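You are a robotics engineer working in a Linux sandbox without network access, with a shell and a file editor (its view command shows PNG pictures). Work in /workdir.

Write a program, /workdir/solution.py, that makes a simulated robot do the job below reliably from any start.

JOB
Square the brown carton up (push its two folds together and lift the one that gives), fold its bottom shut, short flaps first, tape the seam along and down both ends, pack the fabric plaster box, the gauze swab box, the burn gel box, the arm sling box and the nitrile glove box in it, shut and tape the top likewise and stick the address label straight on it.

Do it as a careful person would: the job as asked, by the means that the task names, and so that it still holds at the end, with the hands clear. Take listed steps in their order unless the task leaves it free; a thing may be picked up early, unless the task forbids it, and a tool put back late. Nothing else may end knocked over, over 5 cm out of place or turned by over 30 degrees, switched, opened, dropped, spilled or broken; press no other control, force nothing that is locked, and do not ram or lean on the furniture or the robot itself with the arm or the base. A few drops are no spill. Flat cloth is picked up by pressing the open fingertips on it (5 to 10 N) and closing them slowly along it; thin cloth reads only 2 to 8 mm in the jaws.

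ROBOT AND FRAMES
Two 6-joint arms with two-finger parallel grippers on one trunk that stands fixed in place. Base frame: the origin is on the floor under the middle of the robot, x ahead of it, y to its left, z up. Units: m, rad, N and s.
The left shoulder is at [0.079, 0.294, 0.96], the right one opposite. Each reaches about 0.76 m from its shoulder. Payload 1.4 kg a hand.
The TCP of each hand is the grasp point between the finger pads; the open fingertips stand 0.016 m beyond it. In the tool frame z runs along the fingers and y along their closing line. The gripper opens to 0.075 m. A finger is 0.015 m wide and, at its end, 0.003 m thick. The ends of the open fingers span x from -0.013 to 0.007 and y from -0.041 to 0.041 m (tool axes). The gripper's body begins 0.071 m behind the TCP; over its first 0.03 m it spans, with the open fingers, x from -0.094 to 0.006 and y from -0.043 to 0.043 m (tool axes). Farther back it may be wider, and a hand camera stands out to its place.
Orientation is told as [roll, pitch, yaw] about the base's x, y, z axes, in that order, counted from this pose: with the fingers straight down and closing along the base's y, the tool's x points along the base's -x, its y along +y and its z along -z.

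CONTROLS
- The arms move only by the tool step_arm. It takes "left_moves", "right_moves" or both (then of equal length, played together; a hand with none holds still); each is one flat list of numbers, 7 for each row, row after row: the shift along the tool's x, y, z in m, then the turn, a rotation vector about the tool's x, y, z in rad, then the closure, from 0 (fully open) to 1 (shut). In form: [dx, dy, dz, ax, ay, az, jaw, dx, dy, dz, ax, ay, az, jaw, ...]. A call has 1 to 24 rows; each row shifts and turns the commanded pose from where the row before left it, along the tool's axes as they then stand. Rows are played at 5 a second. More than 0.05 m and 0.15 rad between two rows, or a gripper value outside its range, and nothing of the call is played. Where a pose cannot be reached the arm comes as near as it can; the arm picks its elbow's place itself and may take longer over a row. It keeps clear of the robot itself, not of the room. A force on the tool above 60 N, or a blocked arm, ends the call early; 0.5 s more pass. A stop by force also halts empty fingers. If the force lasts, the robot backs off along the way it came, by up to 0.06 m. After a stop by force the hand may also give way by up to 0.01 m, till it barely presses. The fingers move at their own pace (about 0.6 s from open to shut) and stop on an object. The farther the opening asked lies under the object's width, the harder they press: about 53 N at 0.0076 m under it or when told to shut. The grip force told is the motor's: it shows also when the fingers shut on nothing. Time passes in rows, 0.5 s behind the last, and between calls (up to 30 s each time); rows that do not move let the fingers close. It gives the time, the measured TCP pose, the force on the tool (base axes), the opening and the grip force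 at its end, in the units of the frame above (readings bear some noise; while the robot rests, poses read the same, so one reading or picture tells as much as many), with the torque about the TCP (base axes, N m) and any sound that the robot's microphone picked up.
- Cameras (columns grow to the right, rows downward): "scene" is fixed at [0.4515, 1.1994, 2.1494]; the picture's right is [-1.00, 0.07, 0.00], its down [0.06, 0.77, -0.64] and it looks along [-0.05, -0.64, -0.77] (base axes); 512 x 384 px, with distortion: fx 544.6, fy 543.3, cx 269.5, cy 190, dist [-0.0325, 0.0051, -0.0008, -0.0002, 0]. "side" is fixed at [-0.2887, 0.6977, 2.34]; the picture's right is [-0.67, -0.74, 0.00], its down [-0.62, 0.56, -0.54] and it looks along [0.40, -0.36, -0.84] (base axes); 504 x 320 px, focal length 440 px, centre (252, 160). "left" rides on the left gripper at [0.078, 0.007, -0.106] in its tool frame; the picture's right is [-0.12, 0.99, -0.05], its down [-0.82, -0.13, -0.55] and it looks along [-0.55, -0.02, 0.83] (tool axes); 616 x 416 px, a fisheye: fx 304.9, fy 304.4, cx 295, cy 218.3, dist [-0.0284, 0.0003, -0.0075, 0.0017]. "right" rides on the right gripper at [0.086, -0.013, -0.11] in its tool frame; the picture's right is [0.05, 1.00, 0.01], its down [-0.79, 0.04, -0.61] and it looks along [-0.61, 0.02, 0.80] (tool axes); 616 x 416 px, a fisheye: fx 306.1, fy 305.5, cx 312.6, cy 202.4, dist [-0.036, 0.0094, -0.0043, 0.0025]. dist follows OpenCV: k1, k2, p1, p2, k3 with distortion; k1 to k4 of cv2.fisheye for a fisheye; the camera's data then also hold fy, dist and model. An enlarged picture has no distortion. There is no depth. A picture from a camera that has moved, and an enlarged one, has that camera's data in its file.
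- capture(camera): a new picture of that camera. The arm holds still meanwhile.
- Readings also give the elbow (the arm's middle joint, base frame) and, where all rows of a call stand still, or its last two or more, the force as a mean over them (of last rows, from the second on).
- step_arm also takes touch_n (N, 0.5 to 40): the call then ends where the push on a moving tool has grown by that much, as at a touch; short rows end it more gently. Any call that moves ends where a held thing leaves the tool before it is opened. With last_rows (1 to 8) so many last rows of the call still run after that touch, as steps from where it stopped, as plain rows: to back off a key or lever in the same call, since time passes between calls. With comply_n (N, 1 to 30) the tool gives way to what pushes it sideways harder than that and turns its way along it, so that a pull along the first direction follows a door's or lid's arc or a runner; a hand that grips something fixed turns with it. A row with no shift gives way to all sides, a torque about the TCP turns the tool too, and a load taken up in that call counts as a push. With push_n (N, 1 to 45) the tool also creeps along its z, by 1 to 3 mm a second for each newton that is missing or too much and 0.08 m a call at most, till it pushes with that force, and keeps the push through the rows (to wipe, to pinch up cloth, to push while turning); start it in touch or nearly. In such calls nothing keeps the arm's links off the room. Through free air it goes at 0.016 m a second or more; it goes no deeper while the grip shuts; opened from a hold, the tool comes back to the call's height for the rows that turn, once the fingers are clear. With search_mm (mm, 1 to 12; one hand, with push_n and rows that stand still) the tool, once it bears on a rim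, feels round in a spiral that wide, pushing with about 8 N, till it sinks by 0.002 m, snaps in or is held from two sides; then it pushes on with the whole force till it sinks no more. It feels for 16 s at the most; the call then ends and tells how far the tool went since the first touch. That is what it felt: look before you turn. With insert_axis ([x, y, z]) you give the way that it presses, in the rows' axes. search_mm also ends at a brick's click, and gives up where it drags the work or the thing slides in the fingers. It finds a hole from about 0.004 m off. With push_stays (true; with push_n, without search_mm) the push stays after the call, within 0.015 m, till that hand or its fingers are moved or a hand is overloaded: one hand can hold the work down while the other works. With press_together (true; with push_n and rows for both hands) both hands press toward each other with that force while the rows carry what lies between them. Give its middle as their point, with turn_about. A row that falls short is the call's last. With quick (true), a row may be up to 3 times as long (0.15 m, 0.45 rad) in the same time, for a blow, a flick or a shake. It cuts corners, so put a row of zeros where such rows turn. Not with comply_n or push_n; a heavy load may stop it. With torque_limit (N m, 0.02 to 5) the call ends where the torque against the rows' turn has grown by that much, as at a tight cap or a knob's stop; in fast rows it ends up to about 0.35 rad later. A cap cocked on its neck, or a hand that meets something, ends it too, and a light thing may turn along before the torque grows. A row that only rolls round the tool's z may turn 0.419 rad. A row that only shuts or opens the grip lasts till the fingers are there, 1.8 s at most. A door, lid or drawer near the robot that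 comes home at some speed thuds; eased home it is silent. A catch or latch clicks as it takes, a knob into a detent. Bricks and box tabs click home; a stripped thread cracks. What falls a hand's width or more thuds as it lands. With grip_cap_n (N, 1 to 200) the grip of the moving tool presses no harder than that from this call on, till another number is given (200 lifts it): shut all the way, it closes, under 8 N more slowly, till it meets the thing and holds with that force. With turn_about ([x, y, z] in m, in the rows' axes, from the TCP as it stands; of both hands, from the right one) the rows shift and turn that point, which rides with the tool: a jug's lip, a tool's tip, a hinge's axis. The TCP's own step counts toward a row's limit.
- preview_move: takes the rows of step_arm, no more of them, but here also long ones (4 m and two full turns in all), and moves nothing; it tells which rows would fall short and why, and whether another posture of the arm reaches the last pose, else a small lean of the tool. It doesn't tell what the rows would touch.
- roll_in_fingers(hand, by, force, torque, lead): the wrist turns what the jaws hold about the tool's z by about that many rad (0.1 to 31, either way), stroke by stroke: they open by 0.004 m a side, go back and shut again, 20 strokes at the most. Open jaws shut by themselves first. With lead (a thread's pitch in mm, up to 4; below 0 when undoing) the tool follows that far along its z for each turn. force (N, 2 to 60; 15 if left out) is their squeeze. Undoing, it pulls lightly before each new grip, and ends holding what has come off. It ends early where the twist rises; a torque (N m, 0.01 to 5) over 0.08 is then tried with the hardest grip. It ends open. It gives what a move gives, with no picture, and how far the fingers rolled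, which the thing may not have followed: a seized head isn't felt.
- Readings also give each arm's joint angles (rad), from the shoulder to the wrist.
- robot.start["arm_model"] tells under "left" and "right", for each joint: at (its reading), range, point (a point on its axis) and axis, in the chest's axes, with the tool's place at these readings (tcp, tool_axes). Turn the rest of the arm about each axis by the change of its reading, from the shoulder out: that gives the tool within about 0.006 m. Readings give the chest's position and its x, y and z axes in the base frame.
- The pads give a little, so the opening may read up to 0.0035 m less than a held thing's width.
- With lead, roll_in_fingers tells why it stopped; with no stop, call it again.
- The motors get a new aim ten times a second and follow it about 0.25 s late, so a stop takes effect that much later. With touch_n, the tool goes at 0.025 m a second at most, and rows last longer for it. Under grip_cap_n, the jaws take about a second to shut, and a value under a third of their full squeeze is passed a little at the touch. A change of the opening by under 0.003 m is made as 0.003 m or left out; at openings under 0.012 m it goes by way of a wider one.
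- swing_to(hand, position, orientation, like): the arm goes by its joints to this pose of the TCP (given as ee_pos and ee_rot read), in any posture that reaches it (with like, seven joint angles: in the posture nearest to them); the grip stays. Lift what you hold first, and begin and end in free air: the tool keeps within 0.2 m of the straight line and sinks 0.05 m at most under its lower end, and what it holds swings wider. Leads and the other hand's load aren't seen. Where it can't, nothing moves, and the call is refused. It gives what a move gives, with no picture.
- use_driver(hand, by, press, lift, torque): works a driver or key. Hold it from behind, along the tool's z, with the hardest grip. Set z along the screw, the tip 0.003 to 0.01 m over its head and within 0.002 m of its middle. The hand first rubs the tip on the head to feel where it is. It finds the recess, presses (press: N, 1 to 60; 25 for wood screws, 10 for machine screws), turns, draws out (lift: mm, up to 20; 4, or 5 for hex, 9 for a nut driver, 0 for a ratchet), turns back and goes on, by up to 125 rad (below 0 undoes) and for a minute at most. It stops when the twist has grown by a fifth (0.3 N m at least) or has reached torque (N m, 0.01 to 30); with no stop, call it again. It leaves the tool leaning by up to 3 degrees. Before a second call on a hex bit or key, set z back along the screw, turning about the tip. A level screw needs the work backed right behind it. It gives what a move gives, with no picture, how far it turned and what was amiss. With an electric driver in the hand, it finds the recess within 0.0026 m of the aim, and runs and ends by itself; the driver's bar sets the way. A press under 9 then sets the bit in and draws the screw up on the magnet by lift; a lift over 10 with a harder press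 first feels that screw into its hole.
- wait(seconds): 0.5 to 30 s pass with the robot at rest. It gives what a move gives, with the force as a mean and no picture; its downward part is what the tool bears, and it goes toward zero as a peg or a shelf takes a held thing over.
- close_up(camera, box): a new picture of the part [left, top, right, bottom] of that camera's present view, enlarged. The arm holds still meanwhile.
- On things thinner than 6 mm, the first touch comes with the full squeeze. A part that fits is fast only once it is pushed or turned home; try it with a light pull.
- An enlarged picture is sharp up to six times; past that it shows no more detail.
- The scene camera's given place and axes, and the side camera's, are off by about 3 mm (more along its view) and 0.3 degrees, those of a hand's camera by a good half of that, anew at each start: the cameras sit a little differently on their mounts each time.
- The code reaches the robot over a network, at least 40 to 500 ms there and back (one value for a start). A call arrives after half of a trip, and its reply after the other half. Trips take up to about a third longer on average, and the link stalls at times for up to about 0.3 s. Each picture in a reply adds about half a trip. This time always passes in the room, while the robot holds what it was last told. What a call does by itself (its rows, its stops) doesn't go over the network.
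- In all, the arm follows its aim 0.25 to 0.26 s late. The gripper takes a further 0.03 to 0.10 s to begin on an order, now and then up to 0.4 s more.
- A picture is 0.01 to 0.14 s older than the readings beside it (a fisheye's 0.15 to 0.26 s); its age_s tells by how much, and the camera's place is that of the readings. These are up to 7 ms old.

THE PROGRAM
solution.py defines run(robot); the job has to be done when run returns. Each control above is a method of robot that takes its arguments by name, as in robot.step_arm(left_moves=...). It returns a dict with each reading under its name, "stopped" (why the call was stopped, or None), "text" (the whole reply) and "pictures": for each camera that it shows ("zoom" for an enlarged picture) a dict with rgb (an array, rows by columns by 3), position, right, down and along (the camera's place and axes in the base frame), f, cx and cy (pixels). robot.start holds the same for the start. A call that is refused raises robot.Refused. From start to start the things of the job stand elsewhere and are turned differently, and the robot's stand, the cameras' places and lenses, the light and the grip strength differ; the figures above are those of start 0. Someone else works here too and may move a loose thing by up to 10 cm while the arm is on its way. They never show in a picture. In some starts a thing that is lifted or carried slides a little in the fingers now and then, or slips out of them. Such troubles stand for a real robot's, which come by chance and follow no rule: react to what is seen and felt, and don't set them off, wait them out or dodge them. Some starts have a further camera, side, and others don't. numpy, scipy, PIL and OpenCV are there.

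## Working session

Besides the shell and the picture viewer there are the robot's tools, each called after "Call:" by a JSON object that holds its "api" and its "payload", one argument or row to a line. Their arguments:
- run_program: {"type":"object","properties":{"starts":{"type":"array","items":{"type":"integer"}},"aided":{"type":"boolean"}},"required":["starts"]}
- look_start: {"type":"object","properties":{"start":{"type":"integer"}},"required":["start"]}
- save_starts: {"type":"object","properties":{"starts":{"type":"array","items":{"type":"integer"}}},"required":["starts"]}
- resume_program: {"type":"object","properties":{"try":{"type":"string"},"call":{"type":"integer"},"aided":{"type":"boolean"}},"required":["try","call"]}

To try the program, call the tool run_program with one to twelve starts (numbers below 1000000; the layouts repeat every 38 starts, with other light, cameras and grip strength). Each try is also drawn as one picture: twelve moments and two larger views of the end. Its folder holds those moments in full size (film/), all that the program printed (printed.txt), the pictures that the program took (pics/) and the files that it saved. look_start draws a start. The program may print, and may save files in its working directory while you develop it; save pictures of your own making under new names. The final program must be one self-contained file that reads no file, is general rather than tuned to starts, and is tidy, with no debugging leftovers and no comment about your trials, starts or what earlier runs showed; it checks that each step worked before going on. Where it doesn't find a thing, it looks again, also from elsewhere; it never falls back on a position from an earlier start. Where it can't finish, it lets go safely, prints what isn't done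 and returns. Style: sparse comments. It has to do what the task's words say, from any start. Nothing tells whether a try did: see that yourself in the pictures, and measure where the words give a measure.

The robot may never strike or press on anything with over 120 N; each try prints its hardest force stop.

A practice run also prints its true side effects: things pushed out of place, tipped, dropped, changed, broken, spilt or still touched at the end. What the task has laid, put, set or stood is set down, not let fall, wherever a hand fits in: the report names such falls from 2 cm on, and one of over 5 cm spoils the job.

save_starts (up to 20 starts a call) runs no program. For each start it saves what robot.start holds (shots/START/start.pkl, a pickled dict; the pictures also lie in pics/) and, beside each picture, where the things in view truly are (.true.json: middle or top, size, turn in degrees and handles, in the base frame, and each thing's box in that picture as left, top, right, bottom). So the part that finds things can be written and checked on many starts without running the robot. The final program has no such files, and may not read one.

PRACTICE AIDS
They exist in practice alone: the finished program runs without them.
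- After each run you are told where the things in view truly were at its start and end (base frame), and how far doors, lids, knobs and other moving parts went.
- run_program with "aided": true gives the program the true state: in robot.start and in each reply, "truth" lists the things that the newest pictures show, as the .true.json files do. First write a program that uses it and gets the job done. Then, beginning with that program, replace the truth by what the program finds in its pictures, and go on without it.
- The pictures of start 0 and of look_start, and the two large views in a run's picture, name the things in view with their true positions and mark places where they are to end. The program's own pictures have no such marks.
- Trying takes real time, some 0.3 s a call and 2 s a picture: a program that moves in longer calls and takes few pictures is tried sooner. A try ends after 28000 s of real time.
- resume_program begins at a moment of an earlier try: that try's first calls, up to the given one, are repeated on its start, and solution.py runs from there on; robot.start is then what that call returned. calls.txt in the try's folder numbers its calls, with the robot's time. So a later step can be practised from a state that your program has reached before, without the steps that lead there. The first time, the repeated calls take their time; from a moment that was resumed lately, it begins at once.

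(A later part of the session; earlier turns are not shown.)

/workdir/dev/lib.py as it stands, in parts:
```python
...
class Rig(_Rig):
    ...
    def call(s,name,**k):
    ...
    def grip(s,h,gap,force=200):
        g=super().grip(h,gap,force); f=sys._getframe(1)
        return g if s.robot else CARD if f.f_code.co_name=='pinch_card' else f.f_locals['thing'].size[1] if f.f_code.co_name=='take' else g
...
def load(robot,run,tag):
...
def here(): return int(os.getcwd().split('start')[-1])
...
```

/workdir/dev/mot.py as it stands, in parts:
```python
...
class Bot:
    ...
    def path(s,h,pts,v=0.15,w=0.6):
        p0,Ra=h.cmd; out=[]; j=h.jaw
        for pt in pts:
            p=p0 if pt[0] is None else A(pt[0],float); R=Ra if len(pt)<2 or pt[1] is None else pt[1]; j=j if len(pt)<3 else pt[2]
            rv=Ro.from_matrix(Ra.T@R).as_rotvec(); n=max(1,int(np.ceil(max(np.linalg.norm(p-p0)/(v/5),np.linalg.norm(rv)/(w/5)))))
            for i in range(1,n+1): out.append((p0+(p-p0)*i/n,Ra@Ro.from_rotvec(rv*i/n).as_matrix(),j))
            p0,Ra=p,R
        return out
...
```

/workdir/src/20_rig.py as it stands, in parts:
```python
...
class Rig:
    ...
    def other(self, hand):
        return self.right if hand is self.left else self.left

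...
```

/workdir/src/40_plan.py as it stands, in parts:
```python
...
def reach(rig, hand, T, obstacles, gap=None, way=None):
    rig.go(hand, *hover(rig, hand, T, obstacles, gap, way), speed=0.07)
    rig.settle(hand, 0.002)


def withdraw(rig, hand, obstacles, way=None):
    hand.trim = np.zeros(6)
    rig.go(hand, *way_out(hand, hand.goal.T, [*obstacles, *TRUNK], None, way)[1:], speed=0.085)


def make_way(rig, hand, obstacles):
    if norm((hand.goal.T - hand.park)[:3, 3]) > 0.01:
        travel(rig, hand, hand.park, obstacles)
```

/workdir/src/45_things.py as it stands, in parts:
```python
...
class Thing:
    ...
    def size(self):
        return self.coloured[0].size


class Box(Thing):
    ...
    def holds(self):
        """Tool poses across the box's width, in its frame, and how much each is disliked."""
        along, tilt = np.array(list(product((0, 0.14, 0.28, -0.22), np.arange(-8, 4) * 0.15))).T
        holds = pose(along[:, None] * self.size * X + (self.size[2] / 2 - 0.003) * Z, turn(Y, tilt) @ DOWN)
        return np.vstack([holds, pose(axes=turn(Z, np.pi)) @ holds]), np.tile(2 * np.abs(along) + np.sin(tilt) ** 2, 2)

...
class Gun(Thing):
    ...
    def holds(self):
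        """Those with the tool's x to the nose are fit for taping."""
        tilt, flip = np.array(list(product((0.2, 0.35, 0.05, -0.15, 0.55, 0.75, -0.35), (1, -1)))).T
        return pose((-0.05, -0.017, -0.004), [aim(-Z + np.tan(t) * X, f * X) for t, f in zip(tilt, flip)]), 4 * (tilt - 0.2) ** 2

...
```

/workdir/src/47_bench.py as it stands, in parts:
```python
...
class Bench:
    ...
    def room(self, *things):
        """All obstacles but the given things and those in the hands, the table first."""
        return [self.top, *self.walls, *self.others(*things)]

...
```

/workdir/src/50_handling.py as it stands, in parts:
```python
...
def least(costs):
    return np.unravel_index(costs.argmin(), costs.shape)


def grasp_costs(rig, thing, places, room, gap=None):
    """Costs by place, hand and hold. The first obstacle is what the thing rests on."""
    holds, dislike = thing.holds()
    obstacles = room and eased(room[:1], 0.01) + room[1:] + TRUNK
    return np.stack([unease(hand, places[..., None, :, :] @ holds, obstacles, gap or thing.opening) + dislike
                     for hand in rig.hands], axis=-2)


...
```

```bash
cd /workdir && cat src/45_things.py src/75_pack.py; cat runs/116_*/solution.py | head -80; cat dev/t1.py
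```

```text
# ---------------------------------------------------------------- the things

CARD = 0.003
LENGTH, WIDTH, FLAP = 0.22, 0.15, 0.076
HALF, HALF_WIDTH = 0.1135, 0.0785
LONG_PIVOT, SHORT_PIVOT = 0.0505, 0.047
WALLS = ("front", "right", "back", "left")
BOTTOM, TOP = -1, 1
FLAPS = list(product(WALLS, (BOTTOM, TOP)))
FLAT = np.pi / 2

BROWN = Colour((0.15, -0.24), (0.33, -0.52), 0.05)
WHITE = Colour((-0.01, -0.02), (0.04, -0.07), 0.05, 5.0)
RED = Colour((0.48, -0.03), (1.15, -0.09), 0.14)


def nudged(T, x):
    """Shifted by x[:3] and turned about z, y and x by as much as follows."""
    return pose(T[:3, 3] + x[:3], exp(np.r_[x[3:6], 0, 0][2::-1]) @ T[:3, :3])


def doubt(place, shear=0.02, bottom=0.03, top=0.03):
    """How far a carton may be from where it is thought to be, and its flaps from their angles."""
    return vec(place, place, 0.001, 7 * place, shear, *[bottom, top] * 4)


def lowest(thing):
    return min(block.corners[:, 2].min() for block in thing.blocks())


def resting(thing, T, height):
    thing = replace(thing, T=T)
    return replace(thing, T=shifted(T, (height - lowest(thing)) * Z))


@dataclass
class Thing:
    """A rigid thing: the parts that have its colour, its other parts with clear edges, and the rest of its bulk."""
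    name: str
    colour: Colour
    coloured: list
    plain: list = ()
    bulk: list = ()
    T: np.ndarray = field(default_factory=pose)
    mass: float = 0.0
    spread, enough, needed, ample = vec(0.006, 0.006, 0.0007, 0.08), 0.27, 0.27, 0.54

    def _placed(self, parts):
        return [replace(part, T=self.T @ part.T) for part in parts]

    def painted(self):
        return self._placed(self.coloured)

    def shape(self):
        return self._placed([*self.coloured, *self.plain])

    def blocks(self):
        return self.shape() + self._placed(self.bulk)

    def varied(self, x):
        return replace(self, T=nudged(self.T, x))

    def postures(self):
        """How else it may lie after a mishap."""
        return []

    @property
    def size(self):
        return self.coloured[0].size


class Box(Thing):
    opening, squeeze, half_turn, needed = OPEN_WIDTH, 5.0, np.pi / 2, 0.42

    def holds(self):
        """Tool poses across the box's width, in its frame, and how much each is disliked."""
        along, tilt = np.array(list(product((0, 0.14, 0.28, -0.22), np.arange(-8, 4) * 0.15))).T
        holds = pose(along[:, None] * self.size * X + (self.size[2] / 2 - 0.003) * Z, turn(Y, tilt) @ DOWN)
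        return np.vstack([holds, pose(axes=turn(Z, np.pi)) @ holds]), np.tile(2 * np.abs(along) + np.sin(tilt) ** 2, 2)

    def balls(self):
        radius = self.size[2] / 2
        x, y, _ = np.maximum(self.size / 2 - 0.8 * radius, 0)
        return np.vstack([string((-x, side, 0), (x, side, 0), radius, 3) for side in (-y, y)])

    def varied(self, x):
        return replace(self, T=nudged(self.T, x[:6]), coloured=[Block(pose(), self.size * (1 + np.sum(x[6:])))])

    def postures(self):
        return [replace(self, coloured=[Block(pose(), self.size[[0, 2, 1]])])]


class Gun(Thing):
    """The tape gun lies on its side: x runs to its nose, z up from the middle of the roll."""
    opening, squeeze, half_turn, ample = 0.06, 200, np.pi, 0.4

    def holds(self):
        """Those with the tool's x to the nose are fit for taping."""
        tilt, flip = np.array(list(product((0.2, 0.35, 0.05, -0.15, 0.55, 0.75, -0.35), (1, -1)))).T
        return pose((-0.05, -0.017, -0.004), [aim(-Z + np.tan(t) * X, f * X) for t, f in zip(tilt, flip)]), 4 * (tilt - 0.2) ** 2

    def balls(self):
        return np.vstack([string((-0.14, -0.017, 0), (-0.04, -0.017, 0), 0.017, 5), string((0.1, -0.04, 0), (0.125, -0.045, 0), 0.033, 2),
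                          [(*(ROLL + 0.026 * turn(Z, k * np.pi / 4) @ X), 0.033) for k in range(8)]])


class Label(Thing):
    """x runs from the free end to the end that rests on the feeder."""
    opening, squeeze, half_turn = 0.04, 200, np.pi / 2

    def holds(self):
        bearing, flip = np.array(list(product(np.arange(-0.9, 0.91, 0.15), (1, -1)))).T
        return pose((-0.045, 0, 0), [aim(turn(Z, b) @ X, f * turn(Z, b) @ Y) for b, f in zip(bearing, flip)]), 3 * bearing ** 2

    def balls(self):
        return np.vstack([string((-0.02, y, 0), (0.04, y, -0.025), 0.01, 3) for y in (-0.024, 0.024)])


@dataclass
class Carton:
    """x runs from the left wall to the right one, y to the front wall, z to the top; shear is 90 degrees when square."""
    T: np.ndarray
    shear: float = np.pi / 2
    folds: dict = field(default_factory=dict)
    colour: Colour = BROWN
    taped: frozenset = frozenset()
    name, half_turn, spread, enough, needed, ample = "carton", np.pi / 2, doubt(0.006), 0.33, 0.33, 0.45

    def wall(self, name):
        """A frame in the wall's middle with y outward and z to the top, and the wall's length."""
        slant = WIDTH * vec(np.cos(self.shear), -np.sin(self.shear), 0)
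        corners = vec(-LENGTH / 2, WIDTH / 2, 0) + np.array([0 * X, LENGTH * X, LENGTH * X + slant, slant, 0 * X])
        a, b = corners[WALLS.index(name):][:2]
        return self.T @ pose((a + b) / 2, aim(Z, b - a)) @ pose((0, 0.002, 0)), norm(b - a)

    def flap(self, name, end, fold=None):
        """A frame in the middle of the flap's crease with y out of its outer face and z to its free edge."""
        T, length = self.wall(name)
        fold = self.folds.get((name, end), 0) if fold is None else fold
        pivot = LONG_PIVOT if length > 0.2 else SHORT_PIVOT
        return T @ pose((0, 0, end * pivot), np.diag([end, 1, end]) @ turn(X, fold)), length - 0.006

    def folds_at(self):
        """The middles of the two edges along which the carton was laid flat."""
        return at(self.T, [(-LENGTH / 2, WIDTH / 2, 0),
                           (LENGTH / 2 + WIDTH * np.cos(self.shear), WIDTH * (0.5 - np.sin(self.shear)), 0)])

    def folded(self, end, **folds):
        return replace(self, folds={**self.folds, **{(name, end): fold for name, fold in folds.items()}})

    def sealed(self, end):
        return replace(self.folded(end, **dict.fromkeys(WALLS, FLAT)), taped=self.taped | {end})

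    def panels(self):
        out = {}
        for name in WALLS:
            T, length = self.wall(name)
            out[name] = Block(T, vec(length, CARD, 2 * (LONG_PIVOT if length > 0.2 else SHORT_PIVOT)))
            for end in (BOTTOM, TOP):
                T, length = self.flap(name, end)
                out[name, end] = Block(T @ pose((0, 0, FLAP / 2)), vec(length, CARD, FLAP))
        return out

    def blocks(self, *touched, slack=0.012):
        return [replace(block, slack=slack * (key in touched)) for key, block in self.panels().items()]

    shape = painted = blocks

    def varied(self, x):
        folds = {flap: self.folds.get(flap, 0) + change for flap, change in zip(FLAPS, x[5:]) if flap[1] not in self.taped}
        return replace(self, T=nudged(self.T, x[:4]), shear=self.shear + np.sum(x[4:5]), folds={**self.folds, **folds})

    def postures(self):
        if self.shear < rad(80):
            return [replace(self, shear=shear) for shear in rad([2, 15, 35, 60, 85])]
        return [replace(self, T=self.T @ pose(axes=turn(X, angle))) for angle in (FLAT, -FLAT)]

    def gauged(self, flap, views, hiders):
        """With a flap at the angle where the pictures show its outline best, however far that is from where it should be."""
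        folds, expected = rad(np.arange(-45, 106, 2)), self.folds.get(flap, 0)
        frames, length = self.flap(*flap, folds)
        outline = np.vstack([string((-0.44, 0, 1), (0.44, 0, 1), 0, 7), *(string((x, 0, 0.3), (x, 0, 0.9), 0, 7) for x in (-0.5, 0.5))])
        face = np.array(list(product(np.linspace(-0.42, 0.42, 5), [0], (0.3, 0.6, 0.88), [0])))
        outline, face = (placed(frames, part * (length, 0, FLAP, 0))[..., :3] for part in (outline, face))
        outline = np.dstack([outline, frames[:, :3, np.repeat((0, 2, 2), 7)].mT])
        rest = [panel for key, panel in self.panels().items() if key != flap]
        panels = [Block(T @ pose(FLAP / 2 * Z), vec(length, CARD, FLAP)) for T in frames]
        score = -3 * np.minimum(np.abs(folds - expected) / 0.3, 1)
        for view in views:
            eye, others = view.T[:3, 3], edges_of(rest)
            others = others[view.sees(others[:, :3], rest + hiders)]
            alone = view.sees(face, hiders) & ~np.any([panel.hides(eye, 2 * face - eye) for panel in rest], axis=0)
            score += ((self.colour.likeness(view.tones_at(view.pixels(face))) ** 0.5 - 0.45) * alone).sum(axis=1)
            score += ((shown(view, outline) - 0.6) * view.sees(outline[..., :3], rest + hiders)).sum(axis=1)
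            if len(others):
                score -= np.array([panel.hides(eye, others[:, :3]) for panel in panels]) @ (shown(view, others) - 0.6) / 2
        best = folds[score.argmax()]
        return self if abs(best - expected) < 0.1 else replace(self, folds={**self.folds, flap: best})


BOXES = [Box(name, colour, [Block(pose(), vec(*size))]) for name, colour, size in (
    ("nitrile glove box", Colour((0.13, 0.3), (0.3, 0.72), 0.08), (0.077, 0.046, 0.031)),
    ("arm sling box", Colour((-0.45, 0.01), (-1.1, 0.02), 0.1), (0.077, 0.05, 0.029)),
    ("burn gel box", RED, (0.091, 0.033, 0.029)),
    ("fabric plaster box", Colour((0.3, -0.37), (0.66, -0.85), 0.09), (0.082, 0.048, 0.025)),
    ("gauze swab box", WHITE, (0.067, 0.052, 0.036)))]

ROLL, ROLLER, ROLLER_RADIUS = vec(0.0355, 0.01, 0), vec(0.1415, -0.049, 0), 0.012
FOR_TAPING = [0, 4]
TAPING_GRASPS = np.full((2, 14), 25.0)
TAPING_GRASPS[1, FOR_TAPING] = 1, 0
GUN = Gun("tape gun", RED, [Block(pose((-0.0875, -0.017, 0.001)), vec(0.127, 0.021, 0.029)), Drum(pose(ROLL + 0.006 * Z), vec(0.072, 0.072, 0.036))],
          [Drum(pose(ROLL), vec(0.107, 0.107, 0.048)), Drum(pose(ROLLER - 0.002 * Z), vec(0.023, 0.023, 0.052))],
          [Block(pose((0.11, -0.039, -0.002)), vec(0.08, 0.044, 0.054))], mass=0.48)
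LABEL = Label("address label", WHITE, [Block(pose(), vec(0.096, 0.064, 0))])
FEEDER = Label("label feeder", WHITE, LABEL.coloured, [Block(pose((0.039, 0, -0.038)), vec(0.106, 0.118, 0.073))])
LEAFLET = Thing("leaflet", WHITE, [Block(pose(axes=turn(Y, 0.532)) @ pose((0, 0, 0.1505)), vec(0.002, 0.42, 0.301))], (),
                [Block(pose((0.105, 0, 0.01)), vec(0.18, 0.4, 0.02))])
TABLE = Thing("table", WHITE, [Block(pose(), vec(0.541, 1.096, 0))])


# ---------------------------------------------------------------- packing

FLOOR = -0.0965
QUARTERS, ON_TOP = list(product((-1, 1), repeat=2)), (0, 0)


def slot_pose(box, mouth, slot, packed):
    """In a quarter of the carton's floor, or in the middle on top of the packed boxes."""
    along, out = slot
    up = FLOOR + box.size[2] / 2 + (0 if along else max(other.size[2] for other in packed))
    return pose(mouth.place(along * (box.size[0] / 2 + 0.009), out * 0.031 + 0.004, up), aim(Z, mouth.along))


def packing_costs(rig, box, mouth, slot, packed):
    """Poses in which a box may be let go in a slot, and their costs."""
    (along, out), place = slot, slot_pose(box, mouth, slot, packed)[:3, 3]
    if along:
        options = product([0], out * vec(0.05, 0.18, 0.3), (0, 0.007, 0.014, 0.03), (0, -0.15, 0.15))
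    else:
        options = product((0, -0.04, 0.04), (0, 0.15, 0.3), (0, 0.012), (0, -0.3, 0.3, FLAT))
    off, lean, lift, yaw = np.array(list(options)).T
    places = pose(place + np.outer(off, mouth.along) + np.outer(0.024 * np.abs(lean) + lift, Z),
                  turn(mouth.along, -lean) @ turn(Z, yaw) @ aim(Z, mouth.along))
    floor = Block(pose(mouth.place(up=FLOOR - 0.01)), vec(0.3, 0.3, 0.02))
    walls = [Block(block.T @ pose(0.02 * Y), block.size + 0.04 * Y, 0.005)
             for key, block in mouth.carton.panels().items() if key[1] != BOTTOM]
    costs = grasp_costs(rig, box, places, [floor, *walls, *eased([other.shape()[0] for other in packed], 0.015)], box.size[1] + 0.006)
    return places, costs + (5 * np.abs(lean) + 30 * np.abs(off) + 200 * lift + 20 * (lift > 0.02))[:, None, None]


def free_slots(bench):
    return [slot for slot in QUARTERS if slot not in bench.packed] or [ON_TOP]


def count_packed(bench, mouth):
    for box in bench.boxes:
        if np.all(np.abs(at(inv(mouth.ground()), box.T[:3, 3]))[:2] < (HALF_WIDTH, HALF)):
            places = {slot: slot_pose(box, mouth, slot, bench.packed.values()) for slot in free_slots(bench)}
            slot = min(places, key=lambda slot: norm((places[slot] - box.T)[:2, 3]))
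            bench.packed[slot] = replace(bench.things.pop(box.name), T=places[slot])


def pack_one(rig, bench):
    """Pack the box that goes in most easily; the widest ones come last."""
    mouth, plans = Mouth(bench.find(bench.carton)), []
    count_packed(bench, mouth)
    for box in bench.boxes:
        first = grasp_costs(rig, box, box.T, bench.room(box))
        for slot in free_slots(bench):
            places, costs = packing_costs(rig, box, mouth, slot, bench.packed.values())
            plans.append((np.min(np.minimum(first, HANDY) + costs) + 20 * (first.min() > 100) + 100 * box.size[1], box, places, costs))
    if plans:
        bring(rig, bench, *min(plans, key=lambda plan: plan[0])[1:])
        count_packed(bench, mouth)
import os,sys
for k in ("OMP_NUM_THREADS","OPENBLAS_NUM_THREADS"): os.environ[k]="1"
sys.path.insert(0,"/workdir/dev")
from main import *
def run(robot):
    b,w,lay=load(robot,'112_start%d'%here(),'0'); D=[]; R=np.random.default_rng(0)
    print([k for k in robot.preview_move(left_moves=[0]*7)][:8],[k for k in robot.close_up(camera='scene',box=[0,0,20,20])][:8])
    for i,box in enumerate(w.boxes):
        c=grasp_costs(b,box,box.T,w.room(box))
        if c.min()>100: continue
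        k=least(c); h,hold=b.hands[k[0]],box.holds()[0][k[1]]
        make_way(b,b.other(h),w.room()); reach(b,h,box.T@hold,w.room(),box.opening); b.heard=''
        def jaw(gaps,cap=200,e=0): return b.call('step_arm',**{h.name+'_moves':[x for g in gaps for x in (0,0,e,0,0,0,1-g/75)]},grip_cap_n=cap)
        g=box.size[1]*1e3
        for n in range(12):
            ph=(n*1.25)%3; cap=(5,1)[i%2]
            jaw([g+6+ph]*3); L=[jaw([0],cap,.0003*(-1)**n)]
            for _ in range(5): L.append(b.call('wait',seconds=.5))
            D.append((box.name[:6],cap,round(ph,2),[(r['t'],r[h.name+'_gripper_width']*1e3-g,r[h.name+'_finger_force'],r.get('heard')) for r in L]))
            if 'crack' in b.heard: break
            jaw([g+16]*2,cap)
        b.grip(h,box.opening); withdraw(b,h,w.room())
    pickle.dump(D,open('D.pkl','wb'))
    for n,cap,ph,L in D: print(n[:3],cap,ph,*['%.1f/%d%s'%(x,round(f),'!'*bool(s)) for t,x,f,s in L[:4]+L[-1:]])
from lib import *
import glob,re
R=[]
for d in sorted(glob.glob('/workdir/runs/117_*'))+sorted(glob.glob('/workdir/runs/112_*')):
    run=os.path.basename(d)
    try: b,w,lay=load(None,run,'0')
    except Exception as e: print(run,e); continue
    who=[l for l in open(d+'/who.txt')]; cnt={}
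    for l in open(d+'/log.txt'):
        m=re.match(r'(\d+) SEE (.{7}) +confirm:\d+<take',l)
        if not m or m[2].startswith(('tape','label')): continue
        n=int(m[1]); box=next(x for x in w.boxes if x.name.startswith(m[2].strip()))
        L=[x for x in who if n<int(x.split()[0])<n+12 and re.search(r'^\d+ step_arm take:4[56]',x)]
        if not L: continue
        g=float(re.search(r' g([\d.]+)',L[0])[1]); t=b.T.get(box.name,{}).get('size',[0,0])[1]*1e3
        cnt[box.name]=cnt.get(box.name,0)+1
        R.append((run[:3],round(t%3,2),run[9:],box.name[:3],cnt[box.name],re.search(r' ([lr])\[',L[0])[1],round(t,1),round(box.size[1]*1e3-t,1),round(g-t,1),'CRACK'*('crack' in L[0])))
from itertools import groupby
for k,g in groupby(sorted(R,key=lambda r:(r[0],r[3],r[6],r[2])),key=lambda r:(r[0],r[3])):
    print(*k,' | '.join('%s w%d e%+.1f: '%(s,(g2:=list(g_))[0][6],g2[0][7])+' '.join('%s%.1f%s'%(r[5],r[8],'!'*bool(r[9])) for r in g2) for s,g_ in groupby(g,key=lambda r:r[2])))
```

```bash
cd /workdir && ls runs | tail -32 | tr '\n' ' '; for r in 113 114 115; do for d in runs/${r}_*; do echo "== $d"; tail -n +5 $d/solution.py | cut -c1-260; cut -c1-200 $d/printed.txt | head -24; done; done
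```

```text
100_start47 101_start49 102_start42 103_start42 104_start42 105_start56 106_start56 107_start56 108_start56 109_start56 110_start56 111_start44 112_start111 112_start77 112_start78 112_start80 112_start82 112_start85 112_start87 112_start94 113_start77 114_start77 115_start77 116_start77 117_start114 117_start117 117_start119 117_start121 117_start124 117_start126 117_start127 117_start128 == runs/113_start77
def run(robot):
    b,w,lay=load(robot,'112_start%d'%here(),'0')
    for i,box in enumerate(w.boxes):
        c=grasp_costs(b,box,box.T,w.room(box))
        if c.min()>100: continue
        k=least(c); h,hold=b.hands[k[0]],box.holds()[0][k[1]]
        make_way(b,b.other(h),w.room()); reach(b,h,box.T@hold,w.room(),box.opening); b.heard=''
        def jaw(gaps,cap=200):
            r=b.call('step_arm',**{h.name+'_moves':[x for g in gaps for x in (0,0,0,0,0,0,1-g/.075)]},grip_cap_n=cap)
            return r[h.name+'_finger_force']
        out=''; g=box.size[1]
        for cap in ((200,7),(7,200))[i%2]:
            out+=' c%d:'%cap; weak=0
            for _ in range(36):
                f=jaw([g+.0032,g],cap); out+='%x'%min(15,round(f))
                if 'crack' in b.heard: break
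                if f<1.5: g-=.0004; out+='-'
            if 'crack' in b.heard: out+=' CRACK'; break
        print(box.name[:6],round(box.size[1]*1e3,1),b.T[box.name]['size'][1],out,round(g*1e3,1))
        b.grip(h,box.opening); withdraw(b,h,w.room())
nitril 44.5 0.045  c200:70-3f CRACK 44.1
burn g 32.3 0.032  c200:1-1-30-221-490-31-4b0-b320 CRACK 29.5
fabric 46.1 0.047  c7:692221-6443a290-99443f CRACK 45.3
gauze  51.5 0.051  c200:0-1-1-81-0-0-0-0-1-0 CRACK 47.9
== runs/114_start77
def run(robot):
    b,w,lay=load(robot,'112_start%d'%here(),'0'); box=w.gun
    k=least(grasp_costs(b,box,box.T,w.room(box))); h,hold=b.hands[k[0]],box.holds()[0][k[1]]
    make_way(b,b.other(h),w.room()); reach(b,h,box.T@hold,w.room(),box.opening)
    def jaw(gaps,cap=200,e=0):
        r=b.call('step_arm',**{h.name+'_moves':[x for i,g in enumerate(gaps) for x in (0,0,e*(-1)**i,0,0,0,1-g/75)]},grip_cap_n=cap)
        return r[h.name+'_finger_force']
    g=21.2
    def test(name,fn,n=12): print(name,*['%d'%round(fn()) for _ in range(n)])
    test('big',lambda:(jaw([g+12]*2),jaw([g]*3))[1])
    test('big1',lambda:(jaw([g+12]*2),jaw([g]))[1])
    for d in (2,3,4.5,6): test('step%g'%d,lambda:(jaw([g+14]*2+[g+d]*3),jaw([g]*3))[1])
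    test('big moving',lambda:(jaw([g+12]*2),jaw([g]*4,200,.0005))[1])
    test('ramp moving',lambda:(jaw([g+6]*3),jaw(np.linspace(g+5.25,g,8),200,.0005))[1])
    test('ramp',lambda:(jaw([g+6]*3),jaw(np.linspace(g+5.25,g,8),200))[1])
    test('cap7 big',lambda:(jaw([g+12]*2),jaw([g]*5,7))[1])
    test('cap7 10.5',lambda:(jaw([g+10.5]*2),jaw([g]*5,7))[1])
    jaw([g+12]*2); jaw([g+2]*3); print('small',*['%.1f:%d'%(x,round(jaw([g+x]*2))) for x in np.arange(1.6,-1.7,-.4)])
    print('hold',*['%d'%round(jaw([g-1.6]*4,200,.0005)) for _ in range(5)])
    for cap in (1,3): print('shut cap',cap,*['%d'%round((jaw([g+14]*2,cap),jaw([g+20]*2+[g+3+x]*3),jaw([0],cap,.0005*(-1)**i))[2]) for i,x in enumerate(np.arange(0,6,.25))])
    b.grip(h,box.opening); withdraw(b,h,w.room())
big 6 6 6 6 6 6 6 5 6 6 6 6
big1 6 6 6 6 6 5 6 6 5 6 6 6
step2 0 0 0 0 0 0 0 0 0 0 0 0
step3 6 6 6 6 6 6 5 5 6 6 6 6
step4.5 6 6 6 5 5 6 6 6 6 5 6 6
step6 6 5 6 6 6 6 5 6 5 6 6 6
big moving 6 5 6 6 6 6 6 6 6 5 5 6
ramp moving 6 7 6 6 6 6 6 5 6 6 6 6
ramp 6 6 6 6 6 5 6 6 6 6 6 5
cap7 big 11 11 12 11 11 12 12 11 11 11 12 11
cap7 10.5 6 6 6 6 8 6 11 6 6 6 11 6
small 1.6:0 1.2:0 0.8:0 0.4:0 0.0:0 -0.4:11 -0.8:17 -1.2:22 -1.6:22
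hold 23 23 23 23 23
shut cap 1 5 6 23 5 5 6 6 5 5 6 6 5 6 6 23 6 23 6 6 6 6 6 5 5
shut cap 3 6 6 6 6 6 6 6 6 6 6 6 6 6 6 6 6 6 5 6 6 23 6 5 6
== runs/115_start77
def run(robot):
    b,w,lay=load(robot,'112_start%d'%here(),'0')
    for i,box in enumerate(w.boxes):
        c=grasp_costs(b,box,box.T,w.room(box))
        if c.min()>100: continue
        k=least(c); h,hold=b.hands[k[0]],box.holds()[0][k[1]]
        make_way(b,b.other(h),w.room()); reach(b,h,box.T@hold,w.room(),box.opening); b.heard=''
        def jaw(gaps,cap=200):
            r=b.call('step_arm',**{h.name+'_moves':[x for g in gaps for x in (0,0,0,0,0,0,1-g/75)]},grip_cap_n=cap)
            return r[h.name+'_finger_force']
        out=[]; g=box.size[1]*1e3-1.8
        for _ in range(20):
            jaw([g+7.5]*2); f=jaw([g]*6,3); out.append('%d/%.1f'%(round(f),h.gap*1e3-g))
            if 'crack' in b.heard: out.append('CRACK'); break
            jaw([g+14]*2,3)
        print(box.name[:6],*out)
        b.grip(h,box.opening); withdraw(b,h,w.room())
nitril 6/1.4 7/1.7 6/1.7 3/2.0 4/1.7 0/-0.1 CRACK
burn g 0/0.4 CRACK
fabric 6/1.9 3/2.5 4/2.2 1/0.7 2/0.4 0/-0.5 CRACK
gauze  0/-0.2 CRACK
```

```bash
cd /workdir && for r in 105 106 107 108 109 110 116; do for d in runs/${r}_*; do echo "== $d"; tail -n +6 $d/solution.py | cut -c1-220 | tail -n 12; cut -c1-230 $d/printed.txt | head -18; done; done; dev/py t1.py
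```

```text
== runs/105_start56
        k=least(c); h,hold=b.hands[k[0]],box.holds()[0][k[1]]
        make_way(b,b.other(h),w.room()); reach(b,h,box.T@hold,w.room(),0.075)
        b.grip(h,box.size[1]+0.009)
        def jaw(gaps,cap):
            r=b.call('step_arm',**{h.name+'_moves':[x for g in gaps for x in (0,0,0,0,0,0,1-g/.075)]},grip_cap_n=cap)
            return '%g:%.1f/%.1f%s'%(cap,h.gap*1000,r[h.name+'_finger_force'],r.get('heard') or '')
        out=[jaw(list(np.repeat(box.size[1]+np.arange(.006,-.0061,-.003),2))+[0,0],3)]
        for cap in (5,7,9,11,13,16,20,25,30,40):
            out.append(jaw([0,0],cap))
            if 'crack' in out[-1]: break
        print(box.name[:6],mm(box.size[1]),*out)
        b.grip(h,0.075); withdraw(b,h,w.room())
nitril 46 3:45.6/3.4 5:45.6/3.0 7:42.0/6.9crack
arm sl 49 3:49.0/5.7 5:49.0/5.3 7:49.0/5.0 9:46.5/6.4 11:45.4/7.7crack
burn g 33 3:32.5/3.2 5:32.5/3.9 7:32.5/4.0 9:31.4/5.8 11:30.5/8.1 13:27.4/10.1crack
fabric 48 3:47.6/2.2 5:40.0/0.0crack
gauze  53 3:49.0/3.5 5:49.0/4.5 7:44.8/4.8crack
== runs/106_start56
        return '%.1f/%.1f'%(h.gap*1000,r[h.name+'_finger_force'])
    for cap in (2,5,7.9):
        out=[]
        for g in (.026,.03,.034,.038,.041,.044,.047,.05,.053,.056,.06,.065):
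            jaw([g,g],200); out.append(jaw([0],cap,.001)); s[0]*=-1
        print(cap,*out,'then',jaw([0],0),jaw([0],0))
        out=[]
        for g in (.026,.03,.04,.05,.06,.075,.075,.075):
            jaw([g,g],200); t=b.t; out.append(jaw([0],cap)+'(%.1fs)'%(b.t-t)+jaw([0,0],0))
        print('  whole',*out)
    print('raise',*[jaw([0,0],c) for c in (3,4,5,6,7,8,9,11,13,16,20,10,5,3)])
    b.grip(h,0.06); withdraw(b,h,w.room())
2 22.1/5.5 21.8/19.7 22.1/4.4 29.1/0.0 23.0/0.0 26.9/0.0 37.8/0.0 37.8/0.0 35.0/0.0 40.9/0.1 44.0/0.1 49.0/0.0 then 33.9/0.0 22.1/14.6
  whole 22.1/5.2(1.9s)22.1/5.1 22.1/5.0(2.2s)22.1/5.2 22.1/5.4(2.7s)22.1/5.4 22.1/5.2(3.5s)22.1/5.2 22.1/5.1(3.6s)22.1/4.3 22.1/4.9(4.5s)22.1/5.6 22.1/5.2(5.1s)22.1/5.0 22.1/4.4(4.4s)22.1/5.2
5 22.1/5.3 21.8/19.7 22.1/5.5 21.8/9.2 26.0/0.1 35.0/0.0 37.8/0.0 28.0/0.1 37.5/0.1 22.1/0.0 47.0/0.0 47.3/0.6 then 26.3/0.1 22.1/5.3
  whole 22.1/5.4(1.8s)22.1/5.4 22.1/4.9(2.3s)22.1/5.0 22.1/4.2(2.4s)22.1/4.1 22.1/20.4(2.9s)22.1/5.2 22.1/4.7(3.6s)22.1/4.5 22.1/3.9(4.6s)22.1/4.1 22.1/5.0(4.5s)22.1/4.1 22.1/4.9(4.6s)22.1/5.2
7.9 22.1/19.5 22.1/9.7 22.1/0.3 28.0/0.0 22.1/9.7 26.0/0.2 22.1/14.9 32.2/0.1 44.2/0.2 38.1/0.0 51.2/0.1 50.1/0.0 then 35.3/0.0 22.1/9.2
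  whole 22.1/9.8(1.2s)22.1/10.3 22.1/10.3(2.1s)22.1/10.0 22.1/9.8(2.8s)22.1/10.0 22.1/10.3(3.5s)22.1/10.3 22.1/10.5(3.9s)22.1/10.3 22.1/10.3(4.9s)22.1/9.9 22.1/7.3(4.6s)22.1/7.4 22.1/5.3(4.4s)22.1/5.1
raise 22.1/5.4 22.1/5.5 22.1/6.0 22.1/5.2 22.1/5.6 22.1/5.6 22.1/5.5 22.1/15.2 22.1/14.5 22.1/14.7 22.1/19.8 22.1/10.7 22.1/5.4 22.1/5.1
== runs/107_start56
        if c.min()>100: continue
        k=least(c); h,hold=b.hands[k[0]],box.holds()[0][k[1]]
        make_way(b,b.other(h),w.room()); reach(b,h,box.T@hold,w.room(),box.opening)
        def jaw(gaps):
            r=b.call('step_arm',**{h.name+'_moves':[x for g in gaps for x in (0,0,0,0,0,0,1-g/.075)]})
            return '%.1f:%.1f/%.0f%s'%(gaps[-1]*1000,h.gap*1000,r[h.name+'_finger_force'],r.get('heard') or '')
        out=[]
        for g in box.size[1]+.002-np.arange(20)*.0005:
            out.append(jaw([g+.004,g]))
            if 'crack' in out[-1] or box is w.gun and len(out)>9: break
        print(box.name[:6],*out)
        b.grip(h,box.opening); withdraw(b,h,w.room())
tape g 23.0:23.0/0 22.5:22.1/0 22.0:22.1/1 21.5:22.1/5 21.0:22.1/7 20.5:22.1/8 20.0:21.8/16 19.5:21.8/20 19.0:21.8/22 18.5:21.8/25
nitril 47.7:47.9/0 47.2:47.0/0 46.7:47.0/0 46.2:45.9/0crack
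arm sl 51.0:51.0/1 50.5:51.0/0 50.0:50.1/1 49.5:49.6/2 49.0:48.2/6 48.5:48.7/3 48.0:48.2/4 47.5:48.2/4 47.0:47.9/6 46.5:46.2/0crack
burn g 34.8:35.0/0 34.3:33.9/0 33.8:33.9/0 33.3:33.0/1 32.8:33.3/1 32.3:32.8/3 31.8:31.4/0crack
fabric 50.1:49.8/0 49.6:49.8/0 49.1:48.7/0 48.6:48.7/0 48.1:47.9/1 47.6:46.2/4 47.1:47.3/0 46.6:46.8/2 46.1:46.5/3 45.6:46.2/5 45.1:45.4/0crack
gauze  54.6:54.9/0 54.1:53.8/0 53.6:53.8/0 53.1:52.6/0 52.6:52.6/0 52.1:51.8/1 51.6:52.1/1 51.1:51.5/2 50.6:51.0/3 50.1:50.7/3 49.6:49.0/4 49.1:49.3/2 48.6:48.7/2 48.1:48.2/3 47.6:47.9/4 47.1:47.9/4 46.6:46.2/4crack
== runs/108_start56
            return '%.1f/%d'%(f,n)
        def capped(c):
            jaw([box.size[1]+R.uniform(.008,.014)]); return '%.0f'%jaw([0,0,0],c)
        out=[]
        for name,fn,n in (('probe',probe,5),('c1',lambda:capped(1),12),('c2',lambda:capped(2),10),('c3',lambda:capped(3),10),('c5',lambda:capped(5),10)):
            out.append(name)
            for _ in range(n):
                out.append(fn())
                if 'crack' in b.heard: break
            if 'crack' in b.heard: out.append('CRACK'); break
        print(box.name[:6],*out)
        b.grip(h,box.opening); withdraw(b,h,w.room())
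nitril probe 5.3/3 5.7/3 2.9/4 5.6/4 0.0/7 CRACK
arm sl probe 5.0/3 2.4/3 2.8/4 0.0/3 CRACK
burn g probe 2.5/4 6.2/4 2.6/3 3.2/6 15.0/3 CRACK
fabric probe 2.6/5 3.6/3 4.9/5 3.6/6 6.0/5 c1 15 CRACK
gauze  probe 2.5/3 3.0/3 2.7/5 4.1/5 2.8/6 c1 0 4 4 1 3 2 5 1 4 2 4 2 c2 4 3 3 5 CRACK
== runs/109_start56
                    jaw([g+.012,g+.003]); t+=1
                    if abs(h.gap-g-.003)<.0004: break
                f=jaw([g+.0015,g+.00005]); n+=1
                if f>2.8: break
                g-=.0005
            return '%.0f/%.1f/%d'%(f,(g-box.size[1])*1e3,t-n)
        out=[]
        for _ in range(14):
            out.append(probe())
            if 'crack' in b.heard: out.append('CRACK'); break
        print(box.name[:6],*out)
        b.grip(h,box.opening); withdraw(b,h,w.room())
0.004 0.0 -0.1 0.3 0.4 -0.1 -0.3 0.3 0.1
0.006 0.4 -0.4 -0.1 0.4 -0.2 0.3 0.1 0.1
0.008 -0.2 0.4 -0.2 -0.4 0.4 0.2 0.2 0.2
0.012 0.3 -0.4 -0.5 -0.4 0.1 0.2 0.1 -0.4
0.02 0.1 0.1 -0.6 -0.2 -0.6 -0.3 -0.4 -0.3
nitril 3/-0.4/0 3/-0.7/4 3/-0.4/0 4/-0.7/2 4/-0.6/0 4/-0.6/5 3/-0.3/7 5/-0.4/17 3/-1.4/7 3/-1.2/6 4/-1.7/2 3/-1.3/0 6/-1.1/12 6/-1.4/7
arm sl 3/0.3/0 5/0.2/2 4/-1.0/9 0/-0.2/0 CRACK
burn g 6/-0.3/2 7/-1.4/5 3/-2.1/14 4/-2.3/12 4/-2.4/14 3/-2.4/7 7/-2.2/11 8/-2.8/4 4/-3.8/0 8/-3.1/30 CRACK
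fabric 4/-1.1/1 3/-0.9/0 5/-0.9/7 6/-1.6/8 4/-2.6/14 0/-2.5/0 CRACK
gauze  3/-1.5/21 4/-2.6/16 4/-3.4/7 2/-5.0/10 4/-4.1/13 CRACK
== runs/110_start56
        make_way(b,b.other(h),w.room()); reach(b,h,box.T@hold,w.room(),box.opening); b.heard=''
        def jaw(gaps,cap=200):
            r=b.call('step_arm',**{h.name+'_moves':[x for g in gaps for x in (0,0,0,0,0,0,1-g/.075)]},grip_cap_n=cap)
            return r[h.name+'_finger_force']
        out=[]; g=box.size[1]-.0013
        for _ in range(8):
            jaw([g+.009]*3,3); jaw([g+.016,g+.016,g+.006,g+.006])
            f=jaw([0]*4,3); g1=h.gap; r=b.call('wait',seconds=10)
            out.append('%.0f,%.0f/%.1f,%.1f'%(f,r[h.name+'_finger_force'],(g1-box.size[1])*1e3,(h.gap-box.size[1])*1e3))
            if 'crack' in b.heard: out.append('CRACK'); break
        print(box.name[:6],*out)
        jaw([g+.009]*3,3); b.grip(h,box.opening); withdraw(b,h,w.room())
nitril 5,5/-0.6,-0.6 5,5/-1.5,-1.5 2,3/-0.9,-0.9 5,6/-2.3,-2.3 3,3/-2.0,-2.0 6,5/-2.6,-2.6 6,6/-3.1,-3.1 6,6/-3.7,-3.7 CRACK
arm sl 5,5/-0.0,-0.0 6,6/-0.6,-0.6 5,5/-0.6,-0.6 6,6/-1.1,-1.1 6,5/-1.1,-1.1 2,2/-0.6,-0.6 2,3/-0.8,-0.8 4,5/-0.8,-1.1
burn g 5,5/-0.6,-0.6 5,5/-0.6,-0.6 5,5/-0.6,-0.6 5,5/-0.6,-0.6 6,6/-1.4,-1.4 6,5/-1.4,-1.4 5,5/-1.4,-1.4 2,2/-0.9,-0.9
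fabric 2,2/-0.5,-0.5 5,5/-1.6,-1.6 3,2/-1.1,-1.1 2,2/-0.8,-0.8 5,4/-1.6,-1.6 2,2/-1.3,-1.3 3,3/-1.6,-1.6 3,2/-1.1,-1.1
gauze  3,3/-1.9,-1.9 4,4/-2.8,-2.8 4,4/-3.0,-3.0 4,3/-3.3,-3.3 5,5/-4.2,-4.2 4,4/-4.4,-4.4 2,3/-3.9,-3.9 3,3/-3.3,-3.3
== runs/116_start77
        def jaw(gaps,cap=200,e=0): return b.call('step_arm',**{h.name+'_moves':[x for g in gaps for x in (0,0,e,0,0,0,1-g/75)]},grip_cap_n=cap)
        g=box.size[1]*1e3
        for n in range(12):
            ph=(n*1.25)%3; cap=(5,1)[i%2]
            jaw([g+6+ph]*3); L=[jaw([0],cap,.0003*(-1)**n)]
            for _ in range(5): L.append(b.call('wait',seconds=.5))
            D.append((box.name[:6],cap,round(ph,2),[(r['t'],r[h.name+'_gripper_width']*1e3-g,r[h.name+'_finger_force'],r.get('heard')) for r in L]))
            if 'crack' in b.heard: break
            jaw([g+16]*2,cap)
        b.grip(h,box.opening); withdraw(b,h,w.room())
    pickle.dump(D,open('D.pkl','wb'))
    for n,cap,ph,L in D: print(n[:3],cap,ph,*['%.1f/%d%s'%(x,round(f),'!'*bool(s)) for t,x,f,s in L[:4]+L[-1:]])
['stopped', 'text', 'every row is in reach', 'pictures'] ['stopped', 'text', '15.66 times; it has an f, cx and cy of its own', 'pictures']
nit 5 0.0 -1.0/8 -1.0/7 -1.0/7 -1.0/8 -1.0/7
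nit 5 1.25 -1.6/7 -1.6/8 -1.6/8 -1.6/8 -1.6/7
nit 5 2.5 -1.9/7 -1.9/8 -1.9/8 -1.9/8 -1.9/8
nit 5 0.75 -1.9/6 -1.9/6 -1.9/6 -1.9/6 -1.9/6
nit 5 2.0 -2.2/8 -2.2/8 -2.2/8 -2.2/8 -2.2/8
nit 5 0.25 -2.5/8 -2.5/8 -2.5/8 -2.5/9 -2.5/8
nit 5 1.5 -2.2/3 -2.2/3 -2.2/3 -2.2/3 -2.2/3
nit 5 2.75 -2.5/8 -2.5/8 -2.5/8 -2.5/8 -2.5/8
nit 5 1.0 -3.1/8 -3.1/8 -3.1/8 -3.1/8 -3.1/9
nit 5 2.25 -2.8/7 -2.8/7 -2.8/6 -2.8/7 -2.8/7
nit 5 0.5 -2.8/6 -2.8/6 -2.8/6 -2.8/6 -2.8/6
nit 5 1.75 -2.5/5 -2.5/5 -2.5/4 -2.5/6 -2.5/4
bur 5 0.0 -0.8/4 -0.8/4 -0.8/4 -0.8/4 -0.8/4
bur 5 1.25 -0.8/5 -0.8/5 -0.8/5 -0.8/5 -0.8/5
bur 5 2.5 -0.8/6 -0.8/6 -0.8/5 -0.8/6 -0.8/5
bur 5 0.75 -1.4/8 -1.4/9 -1.4/9 -1.4/9 -1.4/9
bur 5 2.0 -1.1/6 -1.1/7 -1.1/6 -1.1/6 -1.1/6
112 arm 82 w48 e-0.4: l-0.5 l-0.5 | 111 w50 e-1.6: l-0.4 l-0.4 | 87 w50 e-1.2: l-0.9 | 94 w50 e-1.0: r0.2 | 78 w51 e-1.8: r-2.2 r-2.5 r-2.5 | 80 w51 e-0.6: r-0.5 r-0.5
112 bur 77 w32 e+0.3: l-8.0! l-8.6 l-8.9 | 82 w32 e-0.7: l-1.0 l-1.0 | 87 w32 e-0.1: r0.4 | 111 w33 e-0.6: r-0.6 | 78 w33 e-0.3: r-1.2 r-0.8 | 80 w33 e+0.4: l0.0 l0.0
112 fab 82 w46 e-0.3: l-0.3 l-0.3 | 111 w48 e-0.7: r-0.8 r-0.4 | 94 w48 e+0.2: l0.3 | 78 w49 e-0.7: l-0.9 l-3.5 r-3.9 | 80 w49 e-0.2: l-0.2 l-0.2
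112 gau 82 w50 e+0.3: r-0.3 r-0.3 | 111 w52 e+0.7: l-0.4 l-0.8 | 78 w53 e+0.2: l-0.8 r-0.5 | 80 w53 e+0.4: r-0.2
112 nit 82 w44 e-0.4: r-0.1 | 111 w46 e-0.8: l-0.4 l-0.4 | 87 w46 e-1.7: r-0.4 | 78 w47 e-1.1: l-4.8! r-4.5 | 80 w47 e-0.7: r-0.1
117 arm 117 w48 e-0.4: l-0.1 l-0.1 | 114 w49 e-0.2: r-0.4 r-0.2 | 121 w49 e-1.1: r-2.4 | 127 w50 e-0.8: l-0.7 l-0.7 | 126 w51 e-1.1: l-0.9 l-0.8 | 124 w52 e-1.0: l-0.6 r-0.8 | 128 w52 e-1.2: r-2.7 r-3.7
117 bur 114 w32 e+0.2: r0.2 r-0.4 | 117 w32 e-1.0: r-0.8 r-0.8 | 121 w32 e-0.1: l-0.8 l-5.6! | 127 w32 e+0.0: r0.2 r0.5 | 126 w33 e-0.5: r-0.2 r-0.2 | 124 w34 e-0.7: r-1.0 l-0.3 | 128 w34 e+0.0: l-2.5 l-4.0 l-5.2!
117 fab 117 w46 e-0.4: r0.0 | 119 w47 e-0.3: r-0.2 | 121 w47 e-1.0: r-0.9 | 114 w48 e-1.2: l-1.2 l-3.2 | 127 w48 e-1.1: l-0.4 l-0.4 | 126 w49 e-1.4: l-0.8 l-0.8 r-0.4 | 124 w50 e-0.5: l-0.7 l-0.9 | 128 w50 e-0.8: l-1.5 l-2.2
117 gau 117 w50 e+0.4: l-0.2 l-0.2 | 114 w51 e+0.6: l-0.4 l-0.6 | 121 w51 e+0.1: r-1.8 r-2.5 | 127 w52 e+0.0: l-0.7 | 126 w53 e-0.2: l-1.0 | 124 w54 e-0.2: l-0.7 | 128 w54 e-0.1: l-3.2
117 nit 117 w45 e-1.0: r-0.5 | 121 w45 e+0.1: r-0.6 | 114 w46 e-0.9: l-4.4! r-4.4 | 127 w46 e-1.4: r-0.2 | 126 w47 e-1.2: r-0.8 r-0.8 | 124 w48 e-1.1: r-0.7 r-0.5 | 128 w48 e-1.2: r-2.3
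```

```bash
cd /workdir && grep -h "^== 0" runs/117_start{128,114,121}/log.txt; cat > solution.py <<'E'
import os,sys
for k in ("OMP_NUM_THREADS","OPENBLAS_NUM_THREADS"): os.environ[k]="1"
sys.path.insert(0,"/workdir/dev")
from main import *
def run(robot):
    b,w,lay=load(robot,'117_start%d'%here(),'0')
    for i,box in enumerate(w.boxes):
        c=grasp_costs(b,box,box.T,w.room(box))
        if c.min()>100: continue
        k=least(c); h,hold=b.hands[k[0]],box.holds()[0][k[1]]
        make_way(b,b.other(h),w.room()); reach(b,h,box.T@hold,w.room(),box.opening); b.heard=''
        def jaw(gaps):
            r=b.call('step_arm',**{h.name+'_moves':[x for g in gaps for x in (0,0,0,0,0,0,1-g/75)]})
            return r[h.name+'_finger_force']
        n=int(box.size[1]*1e3+1.5); out=[]
        for frac,times in ((.45,16),(-.4,8)):
            out.append('[%g]'%frac)
            for _ in range(times):
                jaw([n+12]*2); f=jaw([n+frac]*3); out.append('%.1f/%d'%(h.gap*1e3,round(f)))
                if 'crack' in b.heard: break
                if f<2.5: n-=1; out.append('>%d'%n)
            if 'crack' in b.heard: out.append('CRACK'); break
        print(box.name[:3],'%.1f'%(box.size[1]*1e3),*[x if x!=y else '.' for x,y in zip(out,['']+out)])
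        b.grip(h,box.opening); withdraw(b,h,w.room())
E
```

```text
== 0 make room call 66 t=56 real 288 cpu 68
== 0 make room call 94 t=122 real 340 cpu 70
== 0 make room call 66 t=82 real 325 cpu 71
```

```bash
cd /workdir && grep "^== 0" runs/117_start{128,114,121}/log.txt
```

```text
runs/117_start128/log.txt:== 0 make room call 66 t=56 real 288 cpu 68
runs/117_start114/log.txt:== 0 make room call 94 t=122 real 340 cpu 70
runs/117_start121/log.txt:== 0 make room call 66 t=82 real 325 cpu 71
```

Call:
{"api": "resume_program", "payload": {
  "try": "117_start128",
  "call": 66,
  "aided": true
}}

```text
start 128: the program ran to its end; ended at 255 s after 140 calls; force stops 0; side effects: rc plasters broken; rc burn gel broken; rc sling broken; rc gloves broken; picture: runs/118_start128/film.png
truly, at the start (base frame, m): brown carton middle [0.453, 0.15, 0.739], turned -88.0 degrees; fabric plaster box middle [0.311, 0.373, 0.75], turned -120.0 degrees; brown carton inside top [0.409, 0.148, 0.816], turned -88.0 degrees; gauze swab box middle [0.454, 0.436, 0.756], turned -160.0 degrees; burn gel box middle [0.498, 0.345, 0.752], turned -2.0 degrees; arm sling box middle [0.371, -0.328, 0.752], turned -44.0 degrees; nitrile glove box middle [0.638, -0.341, 0.753], turned 23.0 degrees; address label middle [0.571, 0.399, 0.812], turned -88.0 degrees; brown carton back bottom flap middle [0.369, -0.003, 0.748], turned to 0.0 degrees (shut 90.0, open 0.0); brown carton back wall middle [0.458, 0.0, 0.748], turned to 178.0 degrees (shut 90.0, open 0.0); brown carton front bottom flap middle [0.365, 0.147, 0.739], turned to 0.0 degrees (shut 90.0, open 0.0); brown carton left bottom flap middle [0.367, 0.182, 0.746], turned to 0.0 degrees (shut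 90.0, open 0.0); brown carton back top flap middle [0.547, 0.003, 0.748], turned to 0.0 degrees (shut 90.0, open 0.0); brown carton left wall middle [0.452, 0.185, 0.746], turned to 2.0 degrees (shut 90.0, open 0.0); red tape gun middle [0.495, -0.212, 0.766], turned -3.0 degrees; brown carton front top flap middle [0.542, 0.152, 0.739], turned to 0.0 degrees (shut 90.0, open 0.0)
truly, at the end (base frame, m): brown carton middle [0.453, 0.15, 0.739], turned -88.0 degrees; fabric plaster box middle [0.309, 0.373, 0.75], turned -119.0 degrees; brown carton inside top [0.409, 0.148, 0.816], turned -88.0 degrees; gauze swab box middle [0.506, 0.495, 0.756], turned -158.0 degrees; burn gel box middle [0.499, 0.345, 0.752], turned -1.0 degrees; arm sling box middle [0.371, -0.328, 0.752], turned -44.0 degrees; nitrile glove box middle [0.639, -0.342, 0.753], turned 22.0 degrees; address label middle [0.571, 0.399, 0.812], turned -88.0 degrees; label feeder middle [0.606, 0.4, 0.775], turned -88.0 degrees; brown carton left wall middle [0.452, 0.185, 0.746], turned to 2.0 degrees (shut 90.0, open 0.0); brown carton left bottom flap middle [0.367, 0.182, 0.746], turned to 0.0 degrees (shut 90.0, open 0.0); brown carton left top flap middle [0.537, 0.187, 0.746], turned to 0.0 degrees (shut 90.0, open 0.0); brown carton front bottom flap middle [0.365, 0.147, 0.739], turned to 0.0 degrees (shut 90.0, open 0.0); brown carton front top flap middle [0.542, 0.152, 0.739], turned to 0.0 degrees (shut 90.0, open 0.0); brown carton back wall middle [0.458, 0.0, 0.748], turned to 178.0 degrees (shut 90.0, open 0.0); brown carton back bottom flap middle [0.369, -0.003, 0.748], turned to 0.0 degrees (shut 90.0, open 0.0)
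truly, parts that move: brown carton back bottom flap turns from 90 (shut) to 0 (open) degrees: 0 at the start, 0 to 0 on the way, 0 at the end; brown carton back wall turns from 90 (shut) to 0 (open) degrees: 178 at the start, 178 to 178 on the way, 178 at the end; brown carton front bottom flap turns from 90 (shut) to 0 (open) degrees: 0 at the start, 0 to 0 on the way, 0 at the end; brown carton left bottom flap turns from 90 (shut) to 0 (open) degrees: 0 at the start, 0 to 0 on the way, 0 at the end; brown carton back top flap turns from 90 (shut) to 0 (open) degrees: 0 at the start, 0 to 0 on the way, 0 at the end; brown carton left wall turns from 90 (shut) to 0 (open) degrees: 2 at the start, 2 to 2 on the way, 2 at the end; brown carton front top flap turns from 90 (shut) to 0 (open) degrees: 0 at the start, 0 to 0 on the way, 0 at the end; brown carton left top flap turns from 90 (shut) to 0 (open) degrees: 0 at the start, 0 to 0 on the way, 0 at the end
nit 46.8 [0.45] 48.0/0 >47 47.3/1 >46 47.0/2 >45 45.5/5 46.0/2 >44 44.5/0 CRACK
arm 50.8 [0.45] 52.0/1 >51 51.2/1 >50 51.0/2 49.5/5 50.8/1 >49 48.5/5 49.5/0 CRACK
bur 34.0 [0.45] 35.0/0 >34 34.0/0 >33 33.5/2 >32 33.0/4 . 31.5/4 32.5/0 >31 31.8/2 >30 31.0/0 CRACK
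fab 49.2 [0.45] 50.0/0 >49 49.3/1 >48 48.8/3 47.5/5 48.5/0 >47 47.5/2 CRACK
gau 53.9 [0.45] 55.5/0 >54 54.5/0 >53 53.5/0 >52 52.5/0 >51 51.5/0 >50 50.5/0 >49 49.5/0 >48 48.5/0 >47 47.5/0 >46 46.5/0 >45 45.5/0 >44 44.5/0 >43 43.5/0 >42 42.5/0 >41 41.5/0 >40 40.5/0 >39 [-0.4] 38.5/0 >38 37.5/0 >37 36.5/0 >36 35.5/0 >35 34.5/0 >34 33.5/0 >33 32.5/0 >32 31.5/0 >31
```

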